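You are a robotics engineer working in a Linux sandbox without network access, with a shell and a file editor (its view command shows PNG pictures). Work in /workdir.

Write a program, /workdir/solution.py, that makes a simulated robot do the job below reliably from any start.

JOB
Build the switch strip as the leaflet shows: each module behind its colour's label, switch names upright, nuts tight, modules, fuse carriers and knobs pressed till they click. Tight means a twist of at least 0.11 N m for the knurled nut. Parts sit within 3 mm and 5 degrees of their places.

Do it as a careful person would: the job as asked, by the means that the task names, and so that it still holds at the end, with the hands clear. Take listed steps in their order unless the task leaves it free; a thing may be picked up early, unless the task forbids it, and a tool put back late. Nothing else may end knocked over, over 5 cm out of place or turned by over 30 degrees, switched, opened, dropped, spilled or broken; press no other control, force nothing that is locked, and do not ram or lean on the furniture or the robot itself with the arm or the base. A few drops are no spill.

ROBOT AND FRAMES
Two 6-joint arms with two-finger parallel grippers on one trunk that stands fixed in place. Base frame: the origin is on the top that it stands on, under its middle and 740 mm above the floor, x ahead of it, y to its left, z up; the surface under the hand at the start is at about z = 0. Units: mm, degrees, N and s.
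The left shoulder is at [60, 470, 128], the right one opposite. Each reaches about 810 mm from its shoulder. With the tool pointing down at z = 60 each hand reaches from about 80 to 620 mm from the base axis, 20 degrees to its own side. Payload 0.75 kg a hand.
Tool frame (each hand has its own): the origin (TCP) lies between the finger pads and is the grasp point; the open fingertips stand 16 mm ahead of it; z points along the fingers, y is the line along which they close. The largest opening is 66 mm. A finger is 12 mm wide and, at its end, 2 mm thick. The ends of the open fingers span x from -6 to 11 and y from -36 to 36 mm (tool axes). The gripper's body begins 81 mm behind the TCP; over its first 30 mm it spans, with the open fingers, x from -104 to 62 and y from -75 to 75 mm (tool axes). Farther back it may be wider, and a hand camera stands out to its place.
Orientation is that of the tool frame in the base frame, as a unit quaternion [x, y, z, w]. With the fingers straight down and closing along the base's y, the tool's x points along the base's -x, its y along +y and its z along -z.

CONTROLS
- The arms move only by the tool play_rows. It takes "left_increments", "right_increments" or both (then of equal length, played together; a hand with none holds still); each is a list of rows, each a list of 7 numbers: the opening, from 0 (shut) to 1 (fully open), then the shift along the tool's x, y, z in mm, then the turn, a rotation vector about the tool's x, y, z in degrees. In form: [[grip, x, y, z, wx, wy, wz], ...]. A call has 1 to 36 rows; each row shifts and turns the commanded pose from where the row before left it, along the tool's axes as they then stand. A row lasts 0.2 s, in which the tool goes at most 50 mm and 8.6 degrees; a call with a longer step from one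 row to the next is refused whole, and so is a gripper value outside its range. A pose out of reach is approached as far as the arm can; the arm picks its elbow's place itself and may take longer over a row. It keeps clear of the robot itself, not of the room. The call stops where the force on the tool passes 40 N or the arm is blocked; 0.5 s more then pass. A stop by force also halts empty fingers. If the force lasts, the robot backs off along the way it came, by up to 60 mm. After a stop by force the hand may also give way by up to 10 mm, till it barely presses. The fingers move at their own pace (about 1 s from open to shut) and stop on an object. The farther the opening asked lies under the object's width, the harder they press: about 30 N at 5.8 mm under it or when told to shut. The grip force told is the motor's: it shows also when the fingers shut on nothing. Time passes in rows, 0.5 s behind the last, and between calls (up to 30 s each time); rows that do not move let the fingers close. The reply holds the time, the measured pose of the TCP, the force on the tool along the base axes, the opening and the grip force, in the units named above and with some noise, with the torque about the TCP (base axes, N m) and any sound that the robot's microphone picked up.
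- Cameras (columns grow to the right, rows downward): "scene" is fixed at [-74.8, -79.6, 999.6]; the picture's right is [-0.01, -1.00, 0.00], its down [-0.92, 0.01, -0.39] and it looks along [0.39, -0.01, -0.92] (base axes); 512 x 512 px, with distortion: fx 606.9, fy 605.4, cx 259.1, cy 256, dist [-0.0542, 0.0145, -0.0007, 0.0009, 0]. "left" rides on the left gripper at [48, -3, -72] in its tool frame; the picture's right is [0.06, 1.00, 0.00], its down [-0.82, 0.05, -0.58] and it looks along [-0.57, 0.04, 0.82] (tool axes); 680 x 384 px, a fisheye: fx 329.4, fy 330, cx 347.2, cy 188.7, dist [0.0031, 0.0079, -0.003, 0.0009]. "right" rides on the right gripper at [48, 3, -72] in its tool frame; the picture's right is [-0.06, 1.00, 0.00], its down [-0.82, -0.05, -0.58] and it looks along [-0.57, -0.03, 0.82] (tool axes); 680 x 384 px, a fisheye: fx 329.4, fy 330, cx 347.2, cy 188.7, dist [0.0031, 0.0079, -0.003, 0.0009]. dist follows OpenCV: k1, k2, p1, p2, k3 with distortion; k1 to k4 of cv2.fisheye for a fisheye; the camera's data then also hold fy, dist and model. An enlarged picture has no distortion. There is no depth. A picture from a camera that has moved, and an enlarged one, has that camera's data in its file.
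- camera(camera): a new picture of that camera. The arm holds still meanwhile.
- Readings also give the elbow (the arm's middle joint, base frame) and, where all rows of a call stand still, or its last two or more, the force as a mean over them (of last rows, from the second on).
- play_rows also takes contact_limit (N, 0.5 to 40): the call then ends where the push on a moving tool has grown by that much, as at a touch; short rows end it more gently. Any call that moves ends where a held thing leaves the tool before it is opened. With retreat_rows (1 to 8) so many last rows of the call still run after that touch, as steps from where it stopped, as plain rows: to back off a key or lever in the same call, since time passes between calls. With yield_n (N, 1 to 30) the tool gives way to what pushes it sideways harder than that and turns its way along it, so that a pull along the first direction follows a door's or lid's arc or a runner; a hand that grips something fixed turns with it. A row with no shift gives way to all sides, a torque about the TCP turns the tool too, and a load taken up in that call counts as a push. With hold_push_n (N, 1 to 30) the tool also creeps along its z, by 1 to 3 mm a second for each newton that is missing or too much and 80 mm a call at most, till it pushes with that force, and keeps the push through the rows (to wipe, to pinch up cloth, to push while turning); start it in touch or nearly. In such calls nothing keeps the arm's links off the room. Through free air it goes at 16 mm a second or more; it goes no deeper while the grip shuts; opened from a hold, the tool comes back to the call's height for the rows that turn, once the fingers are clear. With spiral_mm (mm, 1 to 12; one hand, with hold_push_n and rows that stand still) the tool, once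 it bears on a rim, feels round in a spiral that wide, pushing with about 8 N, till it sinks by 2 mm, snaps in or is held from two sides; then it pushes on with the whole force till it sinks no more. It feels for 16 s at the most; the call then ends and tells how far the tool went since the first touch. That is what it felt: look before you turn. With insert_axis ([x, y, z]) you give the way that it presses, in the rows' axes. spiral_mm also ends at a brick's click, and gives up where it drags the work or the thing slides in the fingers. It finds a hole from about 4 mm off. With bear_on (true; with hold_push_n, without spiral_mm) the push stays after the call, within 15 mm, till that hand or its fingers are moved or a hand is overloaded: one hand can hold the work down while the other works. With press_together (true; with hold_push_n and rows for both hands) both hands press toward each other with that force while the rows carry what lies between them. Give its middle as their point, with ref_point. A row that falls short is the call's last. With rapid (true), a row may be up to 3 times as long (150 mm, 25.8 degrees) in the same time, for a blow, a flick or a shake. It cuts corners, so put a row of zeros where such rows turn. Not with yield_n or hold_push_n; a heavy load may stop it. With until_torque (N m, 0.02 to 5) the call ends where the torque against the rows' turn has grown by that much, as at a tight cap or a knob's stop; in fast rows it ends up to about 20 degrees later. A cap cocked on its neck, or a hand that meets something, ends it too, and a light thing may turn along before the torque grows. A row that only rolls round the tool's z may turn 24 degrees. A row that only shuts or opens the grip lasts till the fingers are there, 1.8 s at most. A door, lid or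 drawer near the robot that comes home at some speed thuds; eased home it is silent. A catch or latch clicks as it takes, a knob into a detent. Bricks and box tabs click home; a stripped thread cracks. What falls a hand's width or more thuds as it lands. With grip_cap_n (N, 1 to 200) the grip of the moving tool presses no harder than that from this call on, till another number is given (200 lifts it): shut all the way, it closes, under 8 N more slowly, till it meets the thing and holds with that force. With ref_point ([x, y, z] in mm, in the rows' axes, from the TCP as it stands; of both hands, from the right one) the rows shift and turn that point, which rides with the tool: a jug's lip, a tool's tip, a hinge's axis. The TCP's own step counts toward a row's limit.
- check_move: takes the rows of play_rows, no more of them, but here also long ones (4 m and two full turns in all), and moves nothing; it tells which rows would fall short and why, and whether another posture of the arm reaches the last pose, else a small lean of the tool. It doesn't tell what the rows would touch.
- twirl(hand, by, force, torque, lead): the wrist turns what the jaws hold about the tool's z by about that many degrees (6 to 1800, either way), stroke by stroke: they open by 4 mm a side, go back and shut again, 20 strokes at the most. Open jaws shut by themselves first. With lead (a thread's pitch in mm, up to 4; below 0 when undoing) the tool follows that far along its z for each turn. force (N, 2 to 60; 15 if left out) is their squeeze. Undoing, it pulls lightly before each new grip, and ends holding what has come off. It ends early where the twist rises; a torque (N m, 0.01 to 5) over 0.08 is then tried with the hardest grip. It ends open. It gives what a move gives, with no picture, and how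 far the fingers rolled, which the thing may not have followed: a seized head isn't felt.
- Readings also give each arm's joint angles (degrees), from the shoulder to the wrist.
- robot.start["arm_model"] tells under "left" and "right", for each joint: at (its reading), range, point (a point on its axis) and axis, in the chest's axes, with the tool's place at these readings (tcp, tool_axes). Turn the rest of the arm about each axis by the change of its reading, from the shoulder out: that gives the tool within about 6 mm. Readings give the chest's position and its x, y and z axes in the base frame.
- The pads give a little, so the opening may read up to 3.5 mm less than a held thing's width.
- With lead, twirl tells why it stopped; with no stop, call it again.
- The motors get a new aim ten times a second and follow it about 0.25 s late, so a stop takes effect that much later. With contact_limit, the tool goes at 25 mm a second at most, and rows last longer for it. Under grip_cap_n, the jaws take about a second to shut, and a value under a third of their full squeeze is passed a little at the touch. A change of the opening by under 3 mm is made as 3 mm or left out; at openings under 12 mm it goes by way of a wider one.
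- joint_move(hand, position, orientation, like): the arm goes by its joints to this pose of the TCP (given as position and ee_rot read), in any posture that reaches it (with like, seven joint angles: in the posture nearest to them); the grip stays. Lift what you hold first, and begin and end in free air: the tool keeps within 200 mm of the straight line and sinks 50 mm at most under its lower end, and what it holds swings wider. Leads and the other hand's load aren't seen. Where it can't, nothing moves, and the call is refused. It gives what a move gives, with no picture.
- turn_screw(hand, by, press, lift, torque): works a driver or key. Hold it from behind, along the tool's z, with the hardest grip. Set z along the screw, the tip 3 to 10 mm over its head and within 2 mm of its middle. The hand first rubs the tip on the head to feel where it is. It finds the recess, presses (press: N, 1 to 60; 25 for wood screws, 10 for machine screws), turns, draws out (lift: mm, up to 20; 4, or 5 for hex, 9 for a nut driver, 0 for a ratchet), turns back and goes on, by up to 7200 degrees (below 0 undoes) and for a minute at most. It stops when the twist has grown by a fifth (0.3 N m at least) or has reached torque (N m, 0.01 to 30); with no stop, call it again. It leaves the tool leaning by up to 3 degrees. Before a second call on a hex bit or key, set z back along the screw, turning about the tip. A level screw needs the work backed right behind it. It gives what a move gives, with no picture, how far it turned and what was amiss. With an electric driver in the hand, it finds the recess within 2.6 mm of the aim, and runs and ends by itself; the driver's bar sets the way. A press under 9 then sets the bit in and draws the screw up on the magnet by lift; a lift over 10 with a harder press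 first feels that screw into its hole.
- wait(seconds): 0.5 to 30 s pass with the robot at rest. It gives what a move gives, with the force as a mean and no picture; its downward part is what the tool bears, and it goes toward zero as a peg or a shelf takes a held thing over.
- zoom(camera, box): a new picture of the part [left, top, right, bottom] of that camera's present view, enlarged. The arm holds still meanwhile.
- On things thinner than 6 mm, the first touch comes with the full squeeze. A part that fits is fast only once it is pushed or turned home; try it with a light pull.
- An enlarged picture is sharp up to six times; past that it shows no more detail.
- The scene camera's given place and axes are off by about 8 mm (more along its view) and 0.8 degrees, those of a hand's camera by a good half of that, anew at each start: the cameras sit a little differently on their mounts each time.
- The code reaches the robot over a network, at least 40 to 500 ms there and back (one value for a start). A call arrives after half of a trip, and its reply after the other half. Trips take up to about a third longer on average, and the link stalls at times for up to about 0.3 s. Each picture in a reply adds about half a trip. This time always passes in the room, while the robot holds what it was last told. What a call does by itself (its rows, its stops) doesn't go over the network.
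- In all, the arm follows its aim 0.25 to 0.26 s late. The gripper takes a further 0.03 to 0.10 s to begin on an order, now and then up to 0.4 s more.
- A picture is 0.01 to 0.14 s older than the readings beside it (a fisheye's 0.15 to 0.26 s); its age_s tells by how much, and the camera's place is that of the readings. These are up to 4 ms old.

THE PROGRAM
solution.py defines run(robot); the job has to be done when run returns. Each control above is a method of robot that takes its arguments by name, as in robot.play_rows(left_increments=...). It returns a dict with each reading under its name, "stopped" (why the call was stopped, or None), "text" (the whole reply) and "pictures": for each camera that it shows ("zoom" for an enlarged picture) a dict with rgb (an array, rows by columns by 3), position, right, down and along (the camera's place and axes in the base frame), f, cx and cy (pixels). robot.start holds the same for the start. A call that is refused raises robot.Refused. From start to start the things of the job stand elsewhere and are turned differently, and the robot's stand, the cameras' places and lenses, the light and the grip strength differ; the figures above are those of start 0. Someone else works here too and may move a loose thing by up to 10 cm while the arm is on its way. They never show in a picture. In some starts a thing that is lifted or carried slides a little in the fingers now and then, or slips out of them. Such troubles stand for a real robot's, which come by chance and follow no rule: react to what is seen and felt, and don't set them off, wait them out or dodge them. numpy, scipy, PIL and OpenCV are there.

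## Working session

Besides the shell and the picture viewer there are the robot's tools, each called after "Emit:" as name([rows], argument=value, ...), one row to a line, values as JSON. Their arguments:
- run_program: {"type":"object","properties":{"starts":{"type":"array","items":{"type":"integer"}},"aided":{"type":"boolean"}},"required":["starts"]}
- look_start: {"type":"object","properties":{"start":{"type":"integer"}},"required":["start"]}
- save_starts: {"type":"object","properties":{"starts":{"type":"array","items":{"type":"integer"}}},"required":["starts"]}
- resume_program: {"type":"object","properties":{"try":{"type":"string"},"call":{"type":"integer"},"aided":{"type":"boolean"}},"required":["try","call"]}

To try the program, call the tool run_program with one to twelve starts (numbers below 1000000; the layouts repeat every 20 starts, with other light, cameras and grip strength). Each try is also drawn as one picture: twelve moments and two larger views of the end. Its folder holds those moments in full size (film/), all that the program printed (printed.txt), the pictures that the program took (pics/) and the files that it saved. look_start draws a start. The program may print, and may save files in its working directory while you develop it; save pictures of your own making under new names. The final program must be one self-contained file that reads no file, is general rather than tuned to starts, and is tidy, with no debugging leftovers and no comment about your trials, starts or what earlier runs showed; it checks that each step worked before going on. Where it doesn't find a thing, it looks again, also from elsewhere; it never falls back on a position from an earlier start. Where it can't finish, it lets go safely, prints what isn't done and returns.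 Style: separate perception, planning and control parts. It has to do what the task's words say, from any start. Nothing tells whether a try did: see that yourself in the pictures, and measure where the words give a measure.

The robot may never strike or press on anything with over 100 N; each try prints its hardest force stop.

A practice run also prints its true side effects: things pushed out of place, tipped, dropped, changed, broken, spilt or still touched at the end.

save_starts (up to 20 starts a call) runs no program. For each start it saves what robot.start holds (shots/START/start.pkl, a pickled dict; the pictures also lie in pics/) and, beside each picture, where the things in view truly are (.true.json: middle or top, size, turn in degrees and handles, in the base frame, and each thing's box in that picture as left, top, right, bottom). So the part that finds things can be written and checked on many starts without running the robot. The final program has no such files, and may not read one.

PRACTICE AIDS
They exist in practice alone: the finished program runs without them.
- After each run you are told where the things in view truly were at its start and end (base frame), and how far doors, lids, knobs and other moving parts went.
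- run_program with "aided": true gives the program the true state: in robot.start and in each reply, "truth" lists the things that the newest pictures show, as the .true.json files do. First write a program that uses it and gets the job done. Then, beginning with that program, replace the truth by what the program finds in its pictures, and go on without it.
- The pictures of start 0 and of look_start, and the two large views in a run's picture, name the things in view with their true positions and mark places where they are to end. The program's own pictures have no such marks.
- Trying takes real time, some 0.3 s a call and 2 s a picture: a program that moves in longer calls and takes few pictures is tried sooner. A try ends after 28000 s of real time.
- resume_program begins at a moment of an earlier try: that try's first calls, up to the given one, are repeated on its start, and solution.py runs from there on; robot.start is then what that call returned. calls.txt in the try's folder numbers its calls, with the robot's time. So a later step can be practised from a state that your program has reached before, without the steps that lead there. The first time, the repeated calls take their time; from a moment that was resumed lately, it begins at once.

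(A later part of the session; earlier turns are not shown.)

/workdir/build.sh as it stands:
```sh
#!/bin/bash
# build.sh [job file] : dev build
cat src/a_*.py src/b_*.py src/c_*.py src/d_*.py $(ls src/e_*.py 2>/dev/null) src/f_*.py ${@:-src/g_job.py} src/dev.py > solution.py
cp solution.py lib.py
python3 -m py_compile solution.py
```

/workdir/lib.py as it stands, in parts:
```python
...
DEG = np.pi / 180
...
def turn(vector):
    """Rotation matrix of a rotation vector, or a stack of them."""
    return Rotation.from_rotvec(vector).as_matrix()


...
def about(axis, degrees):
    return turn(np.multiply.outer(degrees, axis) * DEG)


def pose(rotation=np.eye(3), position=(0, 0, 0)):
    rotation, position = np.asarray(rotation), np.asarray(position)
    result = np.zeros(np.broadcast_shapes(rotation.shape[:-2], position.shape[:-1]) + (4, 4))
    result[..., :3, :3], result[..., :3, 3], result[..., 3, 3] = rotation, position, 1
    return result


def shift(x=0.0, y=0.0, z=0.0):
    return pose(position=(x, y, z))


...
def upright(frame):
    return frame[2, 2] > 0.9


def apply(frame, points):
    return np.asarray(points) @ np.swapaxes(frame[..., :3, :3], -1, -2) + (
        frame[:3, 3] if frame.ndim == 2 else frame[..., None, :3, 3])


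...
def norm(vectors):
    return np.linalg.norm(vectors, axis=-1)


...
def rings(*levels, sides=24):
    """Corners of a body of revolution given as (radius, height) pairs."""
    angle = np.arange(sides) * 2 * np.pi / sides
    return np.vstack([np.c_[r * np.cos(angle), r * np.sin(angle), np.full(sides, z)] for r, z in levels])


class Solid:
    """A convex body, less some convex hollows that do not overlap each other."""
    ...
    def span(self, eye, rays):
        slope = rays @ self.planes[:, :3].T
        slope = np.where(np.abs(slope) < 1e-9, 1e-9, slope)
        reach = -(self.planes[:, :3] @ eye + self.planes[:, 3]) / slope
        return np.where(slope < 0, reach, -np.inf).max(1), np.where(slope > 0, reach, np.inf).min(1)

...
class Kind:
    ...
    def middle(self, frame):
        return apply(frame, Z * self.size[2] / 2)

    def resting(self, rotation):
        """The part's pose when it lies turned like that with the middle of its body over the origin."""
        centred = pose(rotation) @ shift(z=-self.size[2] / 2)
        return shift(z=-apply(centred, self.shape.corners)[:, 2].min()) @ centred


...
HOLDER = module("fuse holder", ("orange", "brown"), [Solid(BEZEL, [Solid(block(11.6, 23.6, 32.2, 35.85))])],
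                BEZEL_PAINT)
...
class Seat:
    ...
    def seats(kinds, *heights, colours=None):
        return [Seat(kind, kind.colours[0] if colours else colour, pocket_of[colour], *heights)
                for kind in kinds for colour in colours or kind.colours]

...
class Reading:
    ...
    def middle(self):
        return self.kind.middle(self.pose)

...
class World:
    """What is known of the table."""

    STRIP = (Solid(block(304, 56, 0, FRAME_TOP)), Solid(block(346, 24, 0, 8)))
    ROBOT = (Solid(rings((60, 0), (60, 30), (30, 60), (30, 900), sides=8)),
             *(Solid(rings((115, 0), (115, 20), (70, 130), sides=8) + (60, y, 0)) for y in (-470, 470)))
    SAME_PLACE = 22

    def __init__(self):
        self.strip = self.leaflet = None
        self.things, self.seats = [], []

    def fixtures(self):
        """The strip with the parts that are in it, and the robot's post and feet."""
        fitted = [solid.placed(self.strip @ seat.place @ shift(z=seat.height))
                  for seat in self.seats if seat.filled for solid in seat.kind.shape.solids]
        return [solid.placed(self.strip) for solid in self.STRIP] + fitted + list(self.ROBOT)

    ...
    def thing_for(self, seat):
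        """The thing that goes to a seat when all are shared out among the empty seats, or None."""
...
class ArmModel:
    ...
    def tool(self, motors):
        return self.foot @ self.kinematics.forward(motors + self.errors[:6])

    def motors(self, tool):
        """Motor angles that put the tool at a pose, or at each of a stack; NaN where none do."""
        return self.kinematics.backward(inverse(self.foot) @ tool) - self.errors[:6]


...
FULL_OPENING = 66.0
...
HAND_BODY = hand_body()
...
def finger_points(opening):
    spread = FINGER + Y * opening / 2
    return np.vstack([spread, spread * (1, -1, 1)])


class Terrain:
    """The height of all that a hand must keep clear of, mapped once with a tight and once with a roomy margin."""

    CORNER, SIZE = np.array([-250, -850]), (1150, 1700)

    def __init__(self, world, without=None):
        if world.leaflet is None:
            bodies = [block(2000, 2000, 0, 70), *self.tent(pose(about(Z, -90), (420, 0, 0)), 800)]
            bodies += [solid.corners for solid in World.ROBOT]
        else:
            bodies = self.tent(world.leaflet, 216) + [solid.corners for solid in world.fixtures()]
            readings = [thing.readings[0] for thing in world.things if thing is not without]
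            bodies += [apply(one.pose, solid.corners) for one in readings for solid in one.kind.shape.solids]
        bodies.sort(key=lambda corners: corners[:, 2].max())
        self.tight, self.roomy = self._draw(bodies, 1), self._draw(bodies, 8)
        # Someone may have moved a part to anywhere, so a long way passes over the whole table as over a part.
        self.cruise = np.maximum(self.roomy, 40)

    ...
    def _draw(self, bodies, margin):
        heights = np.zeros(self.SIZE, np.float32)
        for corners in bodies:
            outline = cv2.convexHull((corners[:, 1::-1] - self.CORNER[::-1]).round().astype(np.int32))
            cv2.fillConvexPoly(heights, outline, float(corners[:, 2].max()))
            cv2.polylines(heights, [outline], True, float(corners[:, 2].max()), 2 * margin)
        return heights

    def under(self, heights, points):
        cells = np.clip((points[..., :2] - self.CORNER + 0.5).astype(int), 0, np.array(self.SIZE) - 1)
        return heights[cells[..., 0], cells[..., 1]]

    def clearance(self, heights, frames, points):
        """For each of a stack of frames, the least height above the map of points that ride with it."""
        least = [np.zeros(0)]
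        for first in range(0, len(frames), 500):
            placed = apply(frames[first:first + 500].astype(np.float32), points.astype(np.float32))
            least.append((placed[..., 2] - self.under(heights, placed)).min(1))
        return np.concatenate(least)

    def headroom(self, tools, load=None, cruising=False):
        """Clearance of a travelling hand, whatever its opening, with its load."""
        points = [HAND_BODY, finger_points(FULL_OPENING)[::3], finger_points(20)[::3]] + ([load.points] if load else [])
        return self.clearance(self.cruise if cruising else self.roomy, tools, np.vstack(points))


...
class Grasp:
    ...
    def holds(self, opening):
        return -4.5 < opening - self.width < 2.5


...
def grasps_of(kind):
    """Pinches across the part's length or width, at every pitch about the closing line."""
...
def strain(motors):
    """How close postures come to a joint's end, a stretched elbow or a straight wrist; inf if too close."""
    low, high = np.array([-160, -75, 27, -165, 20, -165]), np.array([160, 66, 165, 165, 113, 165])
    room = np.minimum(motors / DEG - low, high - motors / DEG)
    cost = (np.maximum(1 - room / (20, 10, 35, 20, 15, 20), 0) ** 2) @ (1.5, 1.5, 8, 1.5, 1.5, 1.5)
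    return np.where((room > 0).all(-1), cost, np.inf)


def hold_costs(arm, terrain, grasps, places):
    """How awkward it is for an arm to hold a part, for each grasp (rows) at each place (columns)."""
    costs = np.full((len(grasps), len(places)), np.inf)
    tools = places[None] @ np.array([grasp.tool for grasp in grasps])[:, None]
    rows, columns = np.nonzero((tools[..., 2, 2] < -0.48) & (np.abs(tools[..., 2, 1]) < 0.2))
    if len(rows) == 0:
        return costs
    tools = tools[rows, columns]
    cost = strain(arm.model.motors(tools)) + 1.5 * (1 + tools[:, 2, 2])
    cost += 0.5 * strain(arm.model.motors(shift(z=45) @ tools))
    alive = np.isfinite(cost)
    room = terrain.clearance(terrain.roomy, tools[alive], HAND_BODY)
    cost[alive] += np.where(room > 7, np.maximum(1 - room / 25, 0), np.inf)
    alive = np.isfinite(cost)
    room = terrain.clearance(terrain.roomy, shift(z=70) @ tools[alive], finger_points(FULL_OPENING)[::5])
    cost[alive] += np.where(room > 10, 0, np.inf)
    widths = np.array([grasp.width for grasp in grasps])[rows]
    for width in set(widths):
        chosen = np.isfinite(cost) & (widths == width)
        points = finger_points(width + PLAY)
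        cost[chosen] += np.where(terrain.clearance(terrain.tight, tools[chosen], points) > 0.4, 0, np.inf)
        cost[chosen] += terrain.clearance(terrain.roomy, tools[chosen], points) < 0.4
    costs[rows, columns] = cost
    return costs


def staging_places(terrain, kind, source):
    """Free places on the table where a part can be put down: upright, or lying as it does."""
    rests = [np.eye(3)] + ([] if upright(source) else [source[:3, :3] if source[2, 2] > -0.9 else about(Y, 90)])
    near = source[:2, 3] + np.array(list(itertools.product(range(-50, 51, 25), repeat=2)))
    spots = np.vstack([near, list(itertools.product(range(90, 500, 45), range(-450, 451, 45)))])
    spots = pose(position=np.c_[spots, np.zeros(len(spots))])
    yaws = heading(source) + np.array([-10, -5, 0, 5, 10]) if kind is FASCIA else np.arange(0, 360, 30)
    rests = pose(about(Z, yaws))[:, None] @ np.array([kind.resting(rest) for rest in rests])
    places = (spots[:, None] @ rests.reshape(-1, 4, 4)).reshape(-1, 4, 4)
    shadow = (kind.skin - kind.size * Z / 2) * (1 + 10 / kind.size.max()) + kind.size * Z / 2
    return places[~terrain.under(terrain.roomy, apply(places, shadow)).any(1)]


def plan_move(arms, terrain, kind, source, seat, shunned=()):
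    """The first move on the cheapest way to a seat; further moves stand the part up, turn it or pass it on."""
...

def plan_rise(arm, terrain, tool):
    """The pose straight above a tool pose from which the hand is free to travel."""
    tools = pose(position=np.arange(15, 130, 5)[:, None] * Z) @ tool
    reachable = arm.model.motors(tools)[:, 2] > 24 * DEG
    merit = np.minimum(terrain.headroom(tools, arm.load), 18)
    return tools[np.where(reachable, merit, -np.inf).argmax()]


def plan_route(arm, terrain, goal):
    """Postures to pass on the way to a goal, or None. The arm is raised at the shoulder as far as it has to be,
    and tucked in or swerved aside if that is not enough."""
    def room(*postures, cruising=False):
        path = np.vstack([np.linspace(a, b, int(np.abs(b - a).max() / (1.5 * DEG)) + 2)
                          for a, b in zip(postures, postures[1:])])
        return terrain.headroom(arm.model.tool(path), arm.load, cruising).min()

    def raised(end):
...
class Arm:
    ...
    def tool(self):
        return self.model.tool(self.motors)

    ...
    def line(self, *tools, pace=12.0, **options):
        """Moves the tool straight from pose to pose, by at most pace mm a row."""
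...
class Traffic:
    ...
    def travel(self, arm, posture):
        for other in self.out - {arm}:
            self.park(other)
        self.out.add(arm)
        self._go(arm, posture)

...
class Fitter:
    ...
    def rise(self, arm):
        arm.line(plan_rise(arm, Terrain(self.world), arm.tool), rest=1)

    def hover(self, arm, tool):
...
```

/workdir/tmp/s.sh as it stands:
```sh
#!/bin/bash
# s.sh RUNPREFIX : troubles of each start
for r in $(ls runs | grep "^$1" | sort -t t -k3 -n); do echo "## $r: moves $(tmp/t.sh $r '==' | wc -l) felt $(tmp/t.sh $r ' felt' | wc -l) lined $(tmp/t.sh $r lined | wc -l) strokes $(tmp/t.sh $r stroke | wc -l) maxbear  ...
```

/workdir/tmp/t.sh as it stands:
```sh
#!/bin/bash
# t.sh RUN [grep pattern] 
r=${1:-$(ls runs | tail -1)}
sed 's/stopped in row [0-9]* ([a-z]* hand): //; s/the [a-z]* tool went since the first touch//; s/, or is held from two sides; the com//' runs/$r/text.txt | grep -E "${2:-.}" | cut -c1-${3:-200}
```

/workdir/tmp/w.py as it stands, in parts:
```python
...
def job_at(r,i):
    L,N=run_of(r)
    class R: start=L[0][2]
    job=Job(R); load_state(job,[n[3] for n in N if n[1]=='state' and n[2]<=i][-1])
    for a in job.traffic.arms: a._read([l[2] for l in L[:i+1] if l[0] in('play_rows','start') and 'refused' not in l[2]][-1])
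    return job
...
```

View /workdir/tmp/a.png

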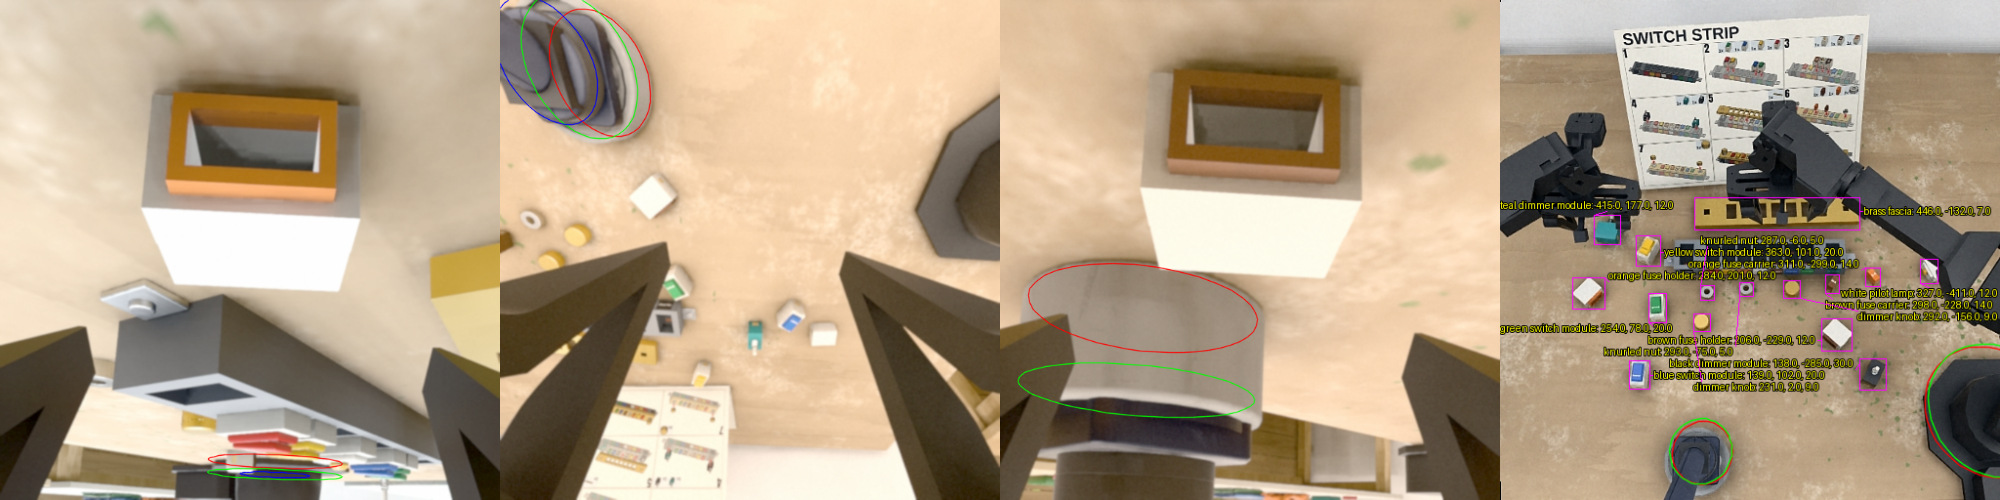

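```bash
cd /workdir && python3 - <<'E'
from tmp.ed import *
span(P,'''    ROBOT = (Solid(rings((60, 0)''','''    SAME_PLACE''','''    ROBOT = [Solid(rings((radius, 0), (radius, height), sides=12) + (x, y, 0))
             for x, y, radius, height in ((0, 0, 54, 70), (0, 0, 32, 900), (60, -470, 113, 22), (60, -470, 62, 150),
                                          (60, 470, 113, 22), (60, 470, 62, 150))]
''')
sub(P,"+ fitted + list(self.ROBOT)","+ fitted + self.ROBOT")
sub(E_,'''"""The height of all that a hand must keep clear of, mapped once with a tight and once with a roomy margin."""''','''"""The height of all that a hand must keep clear of, mapped with a tight, a roomy and a wide margin."""''')
sub(E_,"self.tight, self.roomy = self._draw(bodies, 1), self._draw(bodies, 8)","self.tight, self.roomy, self.wide = (self._draw(bodies, margin) for margin in (1, 8, 22))")
span(E_,'''    room = terrain.clearance(terrain.roomy, tools[alive], HAND_BODY)
    cost[alive] += np.where(room > 7''','''    widths = np.array''','''    room = terrain.clearance(terrain.roomy, tools[alive], HAND_BODY)
    cost[alive] += np.where(room > 7, np.maximum(1 - room / 25, 0), np.inf)
    alive = np.isfinite(cost)
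    above, fingers = shift(z=70) @ tools[alive], finger_points(FULL_OPENING)[::5]
    cost[alive] += np.where(terrain.clearance(terrain.roomy, above, fingers) > 10, 0, np.inf)
    # A hold that only just fits is lost as soon as the part lies a little differently.
    cost[alive] += 1.5 * (terrain.clearance(terrain.wide, above, np.vstack([HAND_BODY[::2], fingers])) < 0)
''')
span(E_,'''def plan_rise(''','''def plan_route(''','''def plan_rise(arm, terrain, tool):
    """The pose straight above a tool pose from which the hand is free to travel."""
    tools = pose(position=np.arange(15, 130, 5)[:, None] * Z) @ tool
    tools = tools[arm.model.motors(tools)[:, 2] > 24 * DEG]
    return tools[np.minimum(terrain.headroom(tools, arm.load), 18).argmax()] if len(tools) else tool


def plan_sidestep(arm, terrain, tool):
    """The nearest pose at the height of a tool pose that is clear of anything tall beside it."""
    tools = pose(position=rings(*((radius, 0) for radius in (0, 12, 24, 40)), sides=8)) @ tool
    free = (terrain.headroom(tools, arm.load) > 5) & (arm.model.motors(tools)[:, 2] > 20 * DEG)
    return tools[free.argmax()]


''')
sub(C,'''        arm.line(plan_rise(arm, Terrain(self.world), arm.tool), rest=1)
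''','''        terrain = Terrain(self.world)
        high = plan_rise(arm, terrain, arm.tool)
        aside = plan_sidestep(arm, terrain, high)
        arm.line(*([high] if np.allclose(high, aside) else [high, aside]), rest=1)
''')
E
./build.sh; cat > tmp/p3.py <<'E'
from tmp.w import *
import time
def chain(job,kind,src,seat,ter,rng=None,verbose=False):
    out=[]
    for k in range(6):
        m=plan_move(job.traffic.arms,ter,kind,src,job.world.strip@seat.place)
        if m is None: return out+['NONE']
        out.append('%s%.1f'%(m.arm.side[0],m.cost)+(str(m.target[:2,3].round()) if verbose else ''))
        if m.is_final: return out
        src=shift(*np.random.normal(size=2)*1.5)@m.target@pose(turn(m.target[2,:3]*np.random.normal()*DEG))
    return out+['LOOP']
if __name__=='__main__':
  for r,i,p in (('033_start11',499,(105,-317)),('033_start10',291,(106,40))):
    job=job_at(r,i); w=job.world
    th=min(w.things,key=lambda t:norm(t.middle[:2]-p)); t=time.time()
    seat=[s for s in w.seats if s.kind is HOLDER and s.colour=='brown'][0]
    print(chain(job,HOLDER,th.readings[0].pose,seat,Terrain(w,th),verbose=True),time.time()-t)
E
python3 -m tmp.p3; python3 - <<'E'
import glob,json,numpy as np,re
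P=[]
for d in sorted(glob.glob('/workdir/shots/*')):
    for f in glob.glob(d+'/pics/*scene.true.json'):
        T=json.load(open(f)); T=T if isinstance(T,list) else T.get('things',T)
        P+=[(t['name'],t['centre']) for t in T]
print(len(P),P[:2])
A=np.array([c for n,c in P if 'module' in n or 'holder' in n or 'lamp' in n]);print(A.min(0),A.max(0))
E
```

```text
['r9.7[ 106. -182.]', 'r4.0[ 104. -181.]', 'r0.0[ 357. -126.]'] 9.495926856994629
['l4.0[119.  27.]', 'r0.0[ 301. -130.]'] 0.1637403964996338
320 [('brass fascia', [446.0, -132.0, 7.0]), ('red switch module', [432.0, -339.0, 20.0])]
[  64. -533.   12.] [507. 368.  30.]
```

```bash
cd /workdir && cat > tmp/p4.py <<'E'
from tmp.p3 import *
seed=int(sys.argv[1]); rng=np.random.default_rng(seed); t0=time.time(); n=0
P=[]
for d in sorted(glob.glob('/workdir/shots/*')):
    for f in glob.glob(d+'/pics/*scene.true.json'):
        T=json.load(open(f)); T=T if isinstance(T,list) else T.get('things',T)
        P+=[t['centre'] for t in T if 'module' in t['name'] or 'holder' in t['name'] or 'lamp' in t['name']]
runs=['029_start1','029_start2','033_start3','030_start4','030_start6','033_start9','033_start10','033_start11']
while time.time()-t0<float(sys.argv[2]):
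    r=runs[rng.integers(len(runs))]; job=job_at(r,52); w=job.world
    seat=w.seats[rng.choice([0,1,2,3,4,5,6,7,8,10,11,12,13,14,15])]; th=w.thing_for(seat)
    if th is None: continue
    kind=seat.kind; ter=Terrain(w,th)
    base=np.array(P[rng.integers(len(P))][:2]) if kind.size[1]==40 else th.middle[:2]
    a=rng.uniform(0,6.28); xy=base+rng.uniform(40,100)*np.array([np.cos(a),np.sin(a)])
    rest=kind.rests[rng.integers(len(kind.rests))]
    src=shift(*xy)@kind.resting(about(Z,rng.uniform(0,360))@rest)
    if ter.under(ter.roomy,apply(src,kind.skin)).any(): continue
    t=time.time(); c=chain(job,kind,src,seat,ter); n+=1
    if c[-1] in('NONE','LOOP') or len(c)>3: print(r,seat,xy.round(),'z',src[:3,2].round(1),'y',src[:3,1].round(1),c,'%.0fs'%(time.time()-t),flush=True)
print(n,'samples')
E
(OMP_NUM_THREADS=1 python3 -m tmp.p4 1 480 > tmp/o1.txt 2>&1 &); OMP_NUM_THREADS=1 python3 -m tmp.p4 2 480; sleep 20; cat tmp/o1.txt
```

```text
030_start6 orange fuse carrier at -28 mm [ 158. -223.] z [ 0. -0. -1.] y [0.8 0.6 0. ] ['NONE'] 24s
030_start4 green switch at +84 mm [367. 217.] z [ 0.  0. -1.] y [-0.  1.  0.] ['NONE'] 18s
033_start9 red switch at -84 mm [386. 232.] z [ 0. -0. -1.] y [0.6 0.8 0. ] ['NONE'] 27s
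033_start9 orange fuse carrier at -28 mm [  84. -227.] z [ 0. -0. -1.] y [0.7 0.7 0. ] ['NONE'] 29s
030_start4 orange fuse carrier at -28 mm [ 181. -366.] z [ 0.  0. -1.] y [-0.9  0.3  0. ] ['NONE'] 22s
033_start3 yellow switch at -56 mm [131.  28.] z [-0. -0. -1.] y [ 0.9 -0.4  0. ] ['NONE'] 27s
033_start10 orange fuse carrier at -28 mm [ 164. -277.] z [-0. -0. -1.] y [ 0.9 -0.3  0. ] ['NONE'] 28s
033_start10 brown fuse holder at +28 mm [ 141. -295.] z [-0. -0. -1.] y [ 0.7 -0.8  0. ] ['NONE'] 28s
033_start3 brown fuse carrier at +28 mm [ 251. -109.] z [-0. -0. -1.] y [ 1.  -0.3  0. ] ['NONE'] 27s
029_start2 yellow switch at -56 mm [105. -43.] z [-0. -0. -1.] y [ 0.1 -1.   0. ] ['NONE'] 24s
106 samples
030_start6 steel nut at -130 mm [100. -50.] z [0.4 0.9 0. ] y [-0.9  0.4  0. ] ['NONE'] 19s
030_start4 orange fuse carrier at -28 mm [ 266. -350.] z [ 0.  0. -1.] y [-0.4  0.9  0. ] ['NONE'] 21s
033_start11 yellow switch at -56 mm [ 74. -35.] z [-0.  0. -1.] y [-0.8 -0.6  0. ] ['NONE'] 26s
029_start2 orange fuse holder at -28 mm [ 337. -336.] z [ 0.  0. -1.] y [-0.2  1.   0. ] ['NONE'] 26s
033_start11 orange fuse carrier at -28 mm [ 325. -311.] z [ 0. -0. -1.] y [0.1 1.  0. ] ['NONE'] 25s
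033_start10 green switch at +84 mm [ 267. -452.] z [-0.  0. -1.] y [-0.5 -0.9  0. ] ['NONE'] 28s
033_start3 brown fuse carrier at +28 mm [ 223. -193.] z [-0. -0. -1.] y [ 0.9 -0.5  0. ] ['NONE'] 33s
030_start4 blue switch at +56 mm [372.  54.] z [-0. -0. -1.] y [ 0.9 -0.3  0. ] ['NONE'] 19s
029_start1 brown fuse carrier at +28 mm [ 221. -199.] z [-0. -0. -1.] y [ 0.8 -0.6  0. ] ['NONE'] 28s
94 samples
```

```bash
cd /workdir && cat > tmp/p5.py <<'E'
from tmp.p3 import *
job=job_at('030_start4',52); w=job.world; seat=w.seats[10]; kind=seat.kind; th=w.thing_for(seat); ter=Terrain(w,th)
src=shift(266,-350)@kind.resting(about(Z,24)@kind.rests[-1]); print(src)
G=grasps_of(kind)
def lab(g): return '%d/%d'%(g.width,np.arccos(np.clip(-g.tool[2,2],-1,1))/DEG*np.sign(g.tool[0,2]+g.tool[1,2]))
for arm in job.traffic.arms:
    c=hold_costs(arm,ter,G,src[None])[:,0]; print(arm.side,[(lab(g),round(float(x),1)) for g,x in zip(G,c) if np.isfinite(x)][:60])
pl=staging_places(ter,kind,src); ly=pl[pl[:,2,2]<.5]; print(len(pl),len(ly)); print(ly[0])
c=hold_costs(job.traffic.arms[0],ter,G,ly).min(1); print(sorted({lab(g) for g,x in zip(G,c) if np.isfinite(x)}))
E
python3 -m tmp.p5
```

```text
[[  -0.9   -0.4    0.   266. ]
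 [  -0.4    0.9    0.  -350. ]
 [  -0.     0.    -1.    27.4]
 [   0.     0.     0.     1. ]]
right [('23/-165', 5.3), ('23/-172', 3.1), ('11/-142', 0.5), ('11/-150', 1.5), ('11/-157', 1.6), ('11/-165', 1.7), ('11/-165', 1.7), ('11/-157', 1.6), ('11/-150', 0.5)]
left []
2770 1286
[[   0.     0.     1.   202.2]
 [   0.     1.     0.  -350. ]
 [  -1.     0.     0.     5.4]
 [   0.     0.     0.     1. ]]
['23/105', '23/112', '23/119', '23/127', '23/135', '23/45', '23/52', '23/59', '23/67', '23/75', '23/82', '23/89', '23/97']
```

```bash
cd /workdir && python3 - <<'E'
from tmp.ed import *
span(E_,'''    tools = places[None] @ np.array([grasp.tool''','''    cost = strain(arm.model.motors(tools)) + 1.5''','''    holds = np.array([grasp.tool for grasp in grasps])
    pointing, closing = (holds[:, :3, axis] @ places[:, 2, :3].T for axis in (2, 1))
    rows, columns = np.nonzero((pointing < -0.48) & (np.abs(closing) < 0.2))
    if len(rows) == 0:
        return costs
    tools = places[columns] @ holds[rows]
''')
span(E_,'''def staging_places(''','''    spots = pose(position=np.c_[spots''','''def staging_places(terrain, kind, source):
    """Free places on the table where a part can be put down: upright, as it lies, or on its side if it is upside down."""
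    rests, spacing = [np.eye(3)] + [source[:3, :3]] * (not upright(source)), 45
    if source[2, 2] < -0.9:
        rests, spacing = rests + [about(axis, 90) for axis in (X, -X, Y, -Y)], 80
    near = source[:2, 3] + np.array(list(itertools.product(range(-50, 51, spacing // 2 + 3), repeat=2)))
    spots = np.vstack([near, list(itertools.product(range(90, 500, spacing), range(-450, 451, spacing)))])
''')
E
./build.sh; cat > tmp/p6.py <<'E'
from tmp.p3 import *
cases=[('030_start6',10,(158,-223),(.8,.6)),('030_start4',3,(367,217),(0,1)),('033_start9',0,(386,232),(.6,.8)),('033_start9',10,(84,-227),(.7,.7)),('033_start3',1,(131,28),(.9,-.4)),('033_start10',6,(141,-295),(.7,-.8)),('033_start3',11,(251,-109),(1,-.3)),('029_start2',1,(105,-43),(.1,-1)),('030_start4',10,(266,-350),(-.4,.9)),('029_start2',5,(337,-336),(-.2,1))]
for r,k,xy,y in cases:
    job=job_at(r,52); w=job.world; seat=w.seats[k]; kind=seat.kind; ter=Terrain(w,w.thing_for(seat))
    src=shift(*xy)@kind.resting(about(Z,np.arctan2(-y[0],y[1])/DEG)@kind.rests[-1]); t=time.time()
    print(seat,chain(job,kind,src,seat,ter,verbose=True),'%.0fs'%(time.time()-t),flush=True)
import resource; print(resource.getrusage(0).ru_maxrss/1e3)
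E
python3 -m tmp.p6
```

```text
orange fuse carrier at -28 mm ['r11.7[ 170. -210.]', 'r8.6[ 182. -217.]', 'r4.1[ 180. -216.]', 'r0.0[295. -26.]'] 14s
green switch at +84 mm ['l8.7[374. 218.]', 'l4.6[225.   0.]', 'r-0.0[ 296. -231.]'] 2s
red switch at -84 mm ['l8.8[344. 239.]', 'l4.6[360. 225.]', 'l0.6[308. -16.]'] 4s
orange fuse carrier at -28 mm ['r9.1[  63. -191.]', 'r4.2[  62. -192.]', 'r0.0[308. -72.]'] 4s
yellow switch at -56 mm ['r8.4[104. 102.]', 'l4.1[129.  51.]', 'r0.0[346. -44.]'] 3s
brown fuse holder at +28 mm ['r9.6[ 402. -436.]', 'r4.0[ 403. -435.]', 'r0.0[ 301. -130.]'] 3s
brown fuse carrier at +28 mm ['r8.8[ 237. -147.]', 'r4.2[ 225. -135.]', 'r0.0[ 346. -128.]'] 3s
yellow switch at -56 mm ['r9.4[112. -85.]', 'r5.5[ 108. -111.]', 'r0.0[345. -44.]'] 3s
orange fuse carrier at -28 mm ['r13.7[ 170. -290.]', 'r9.5[ 104. -210.]', 'r4.2[  83. -185.]', 'r0.0[ 296. -119.]'] 15s
orange fuse holder at -28 mm ['r8.2[ 322. -356.]', 'r4.0[ 321. -356.]', 'r0.0[345. -72.]'] 3s
403.252
```

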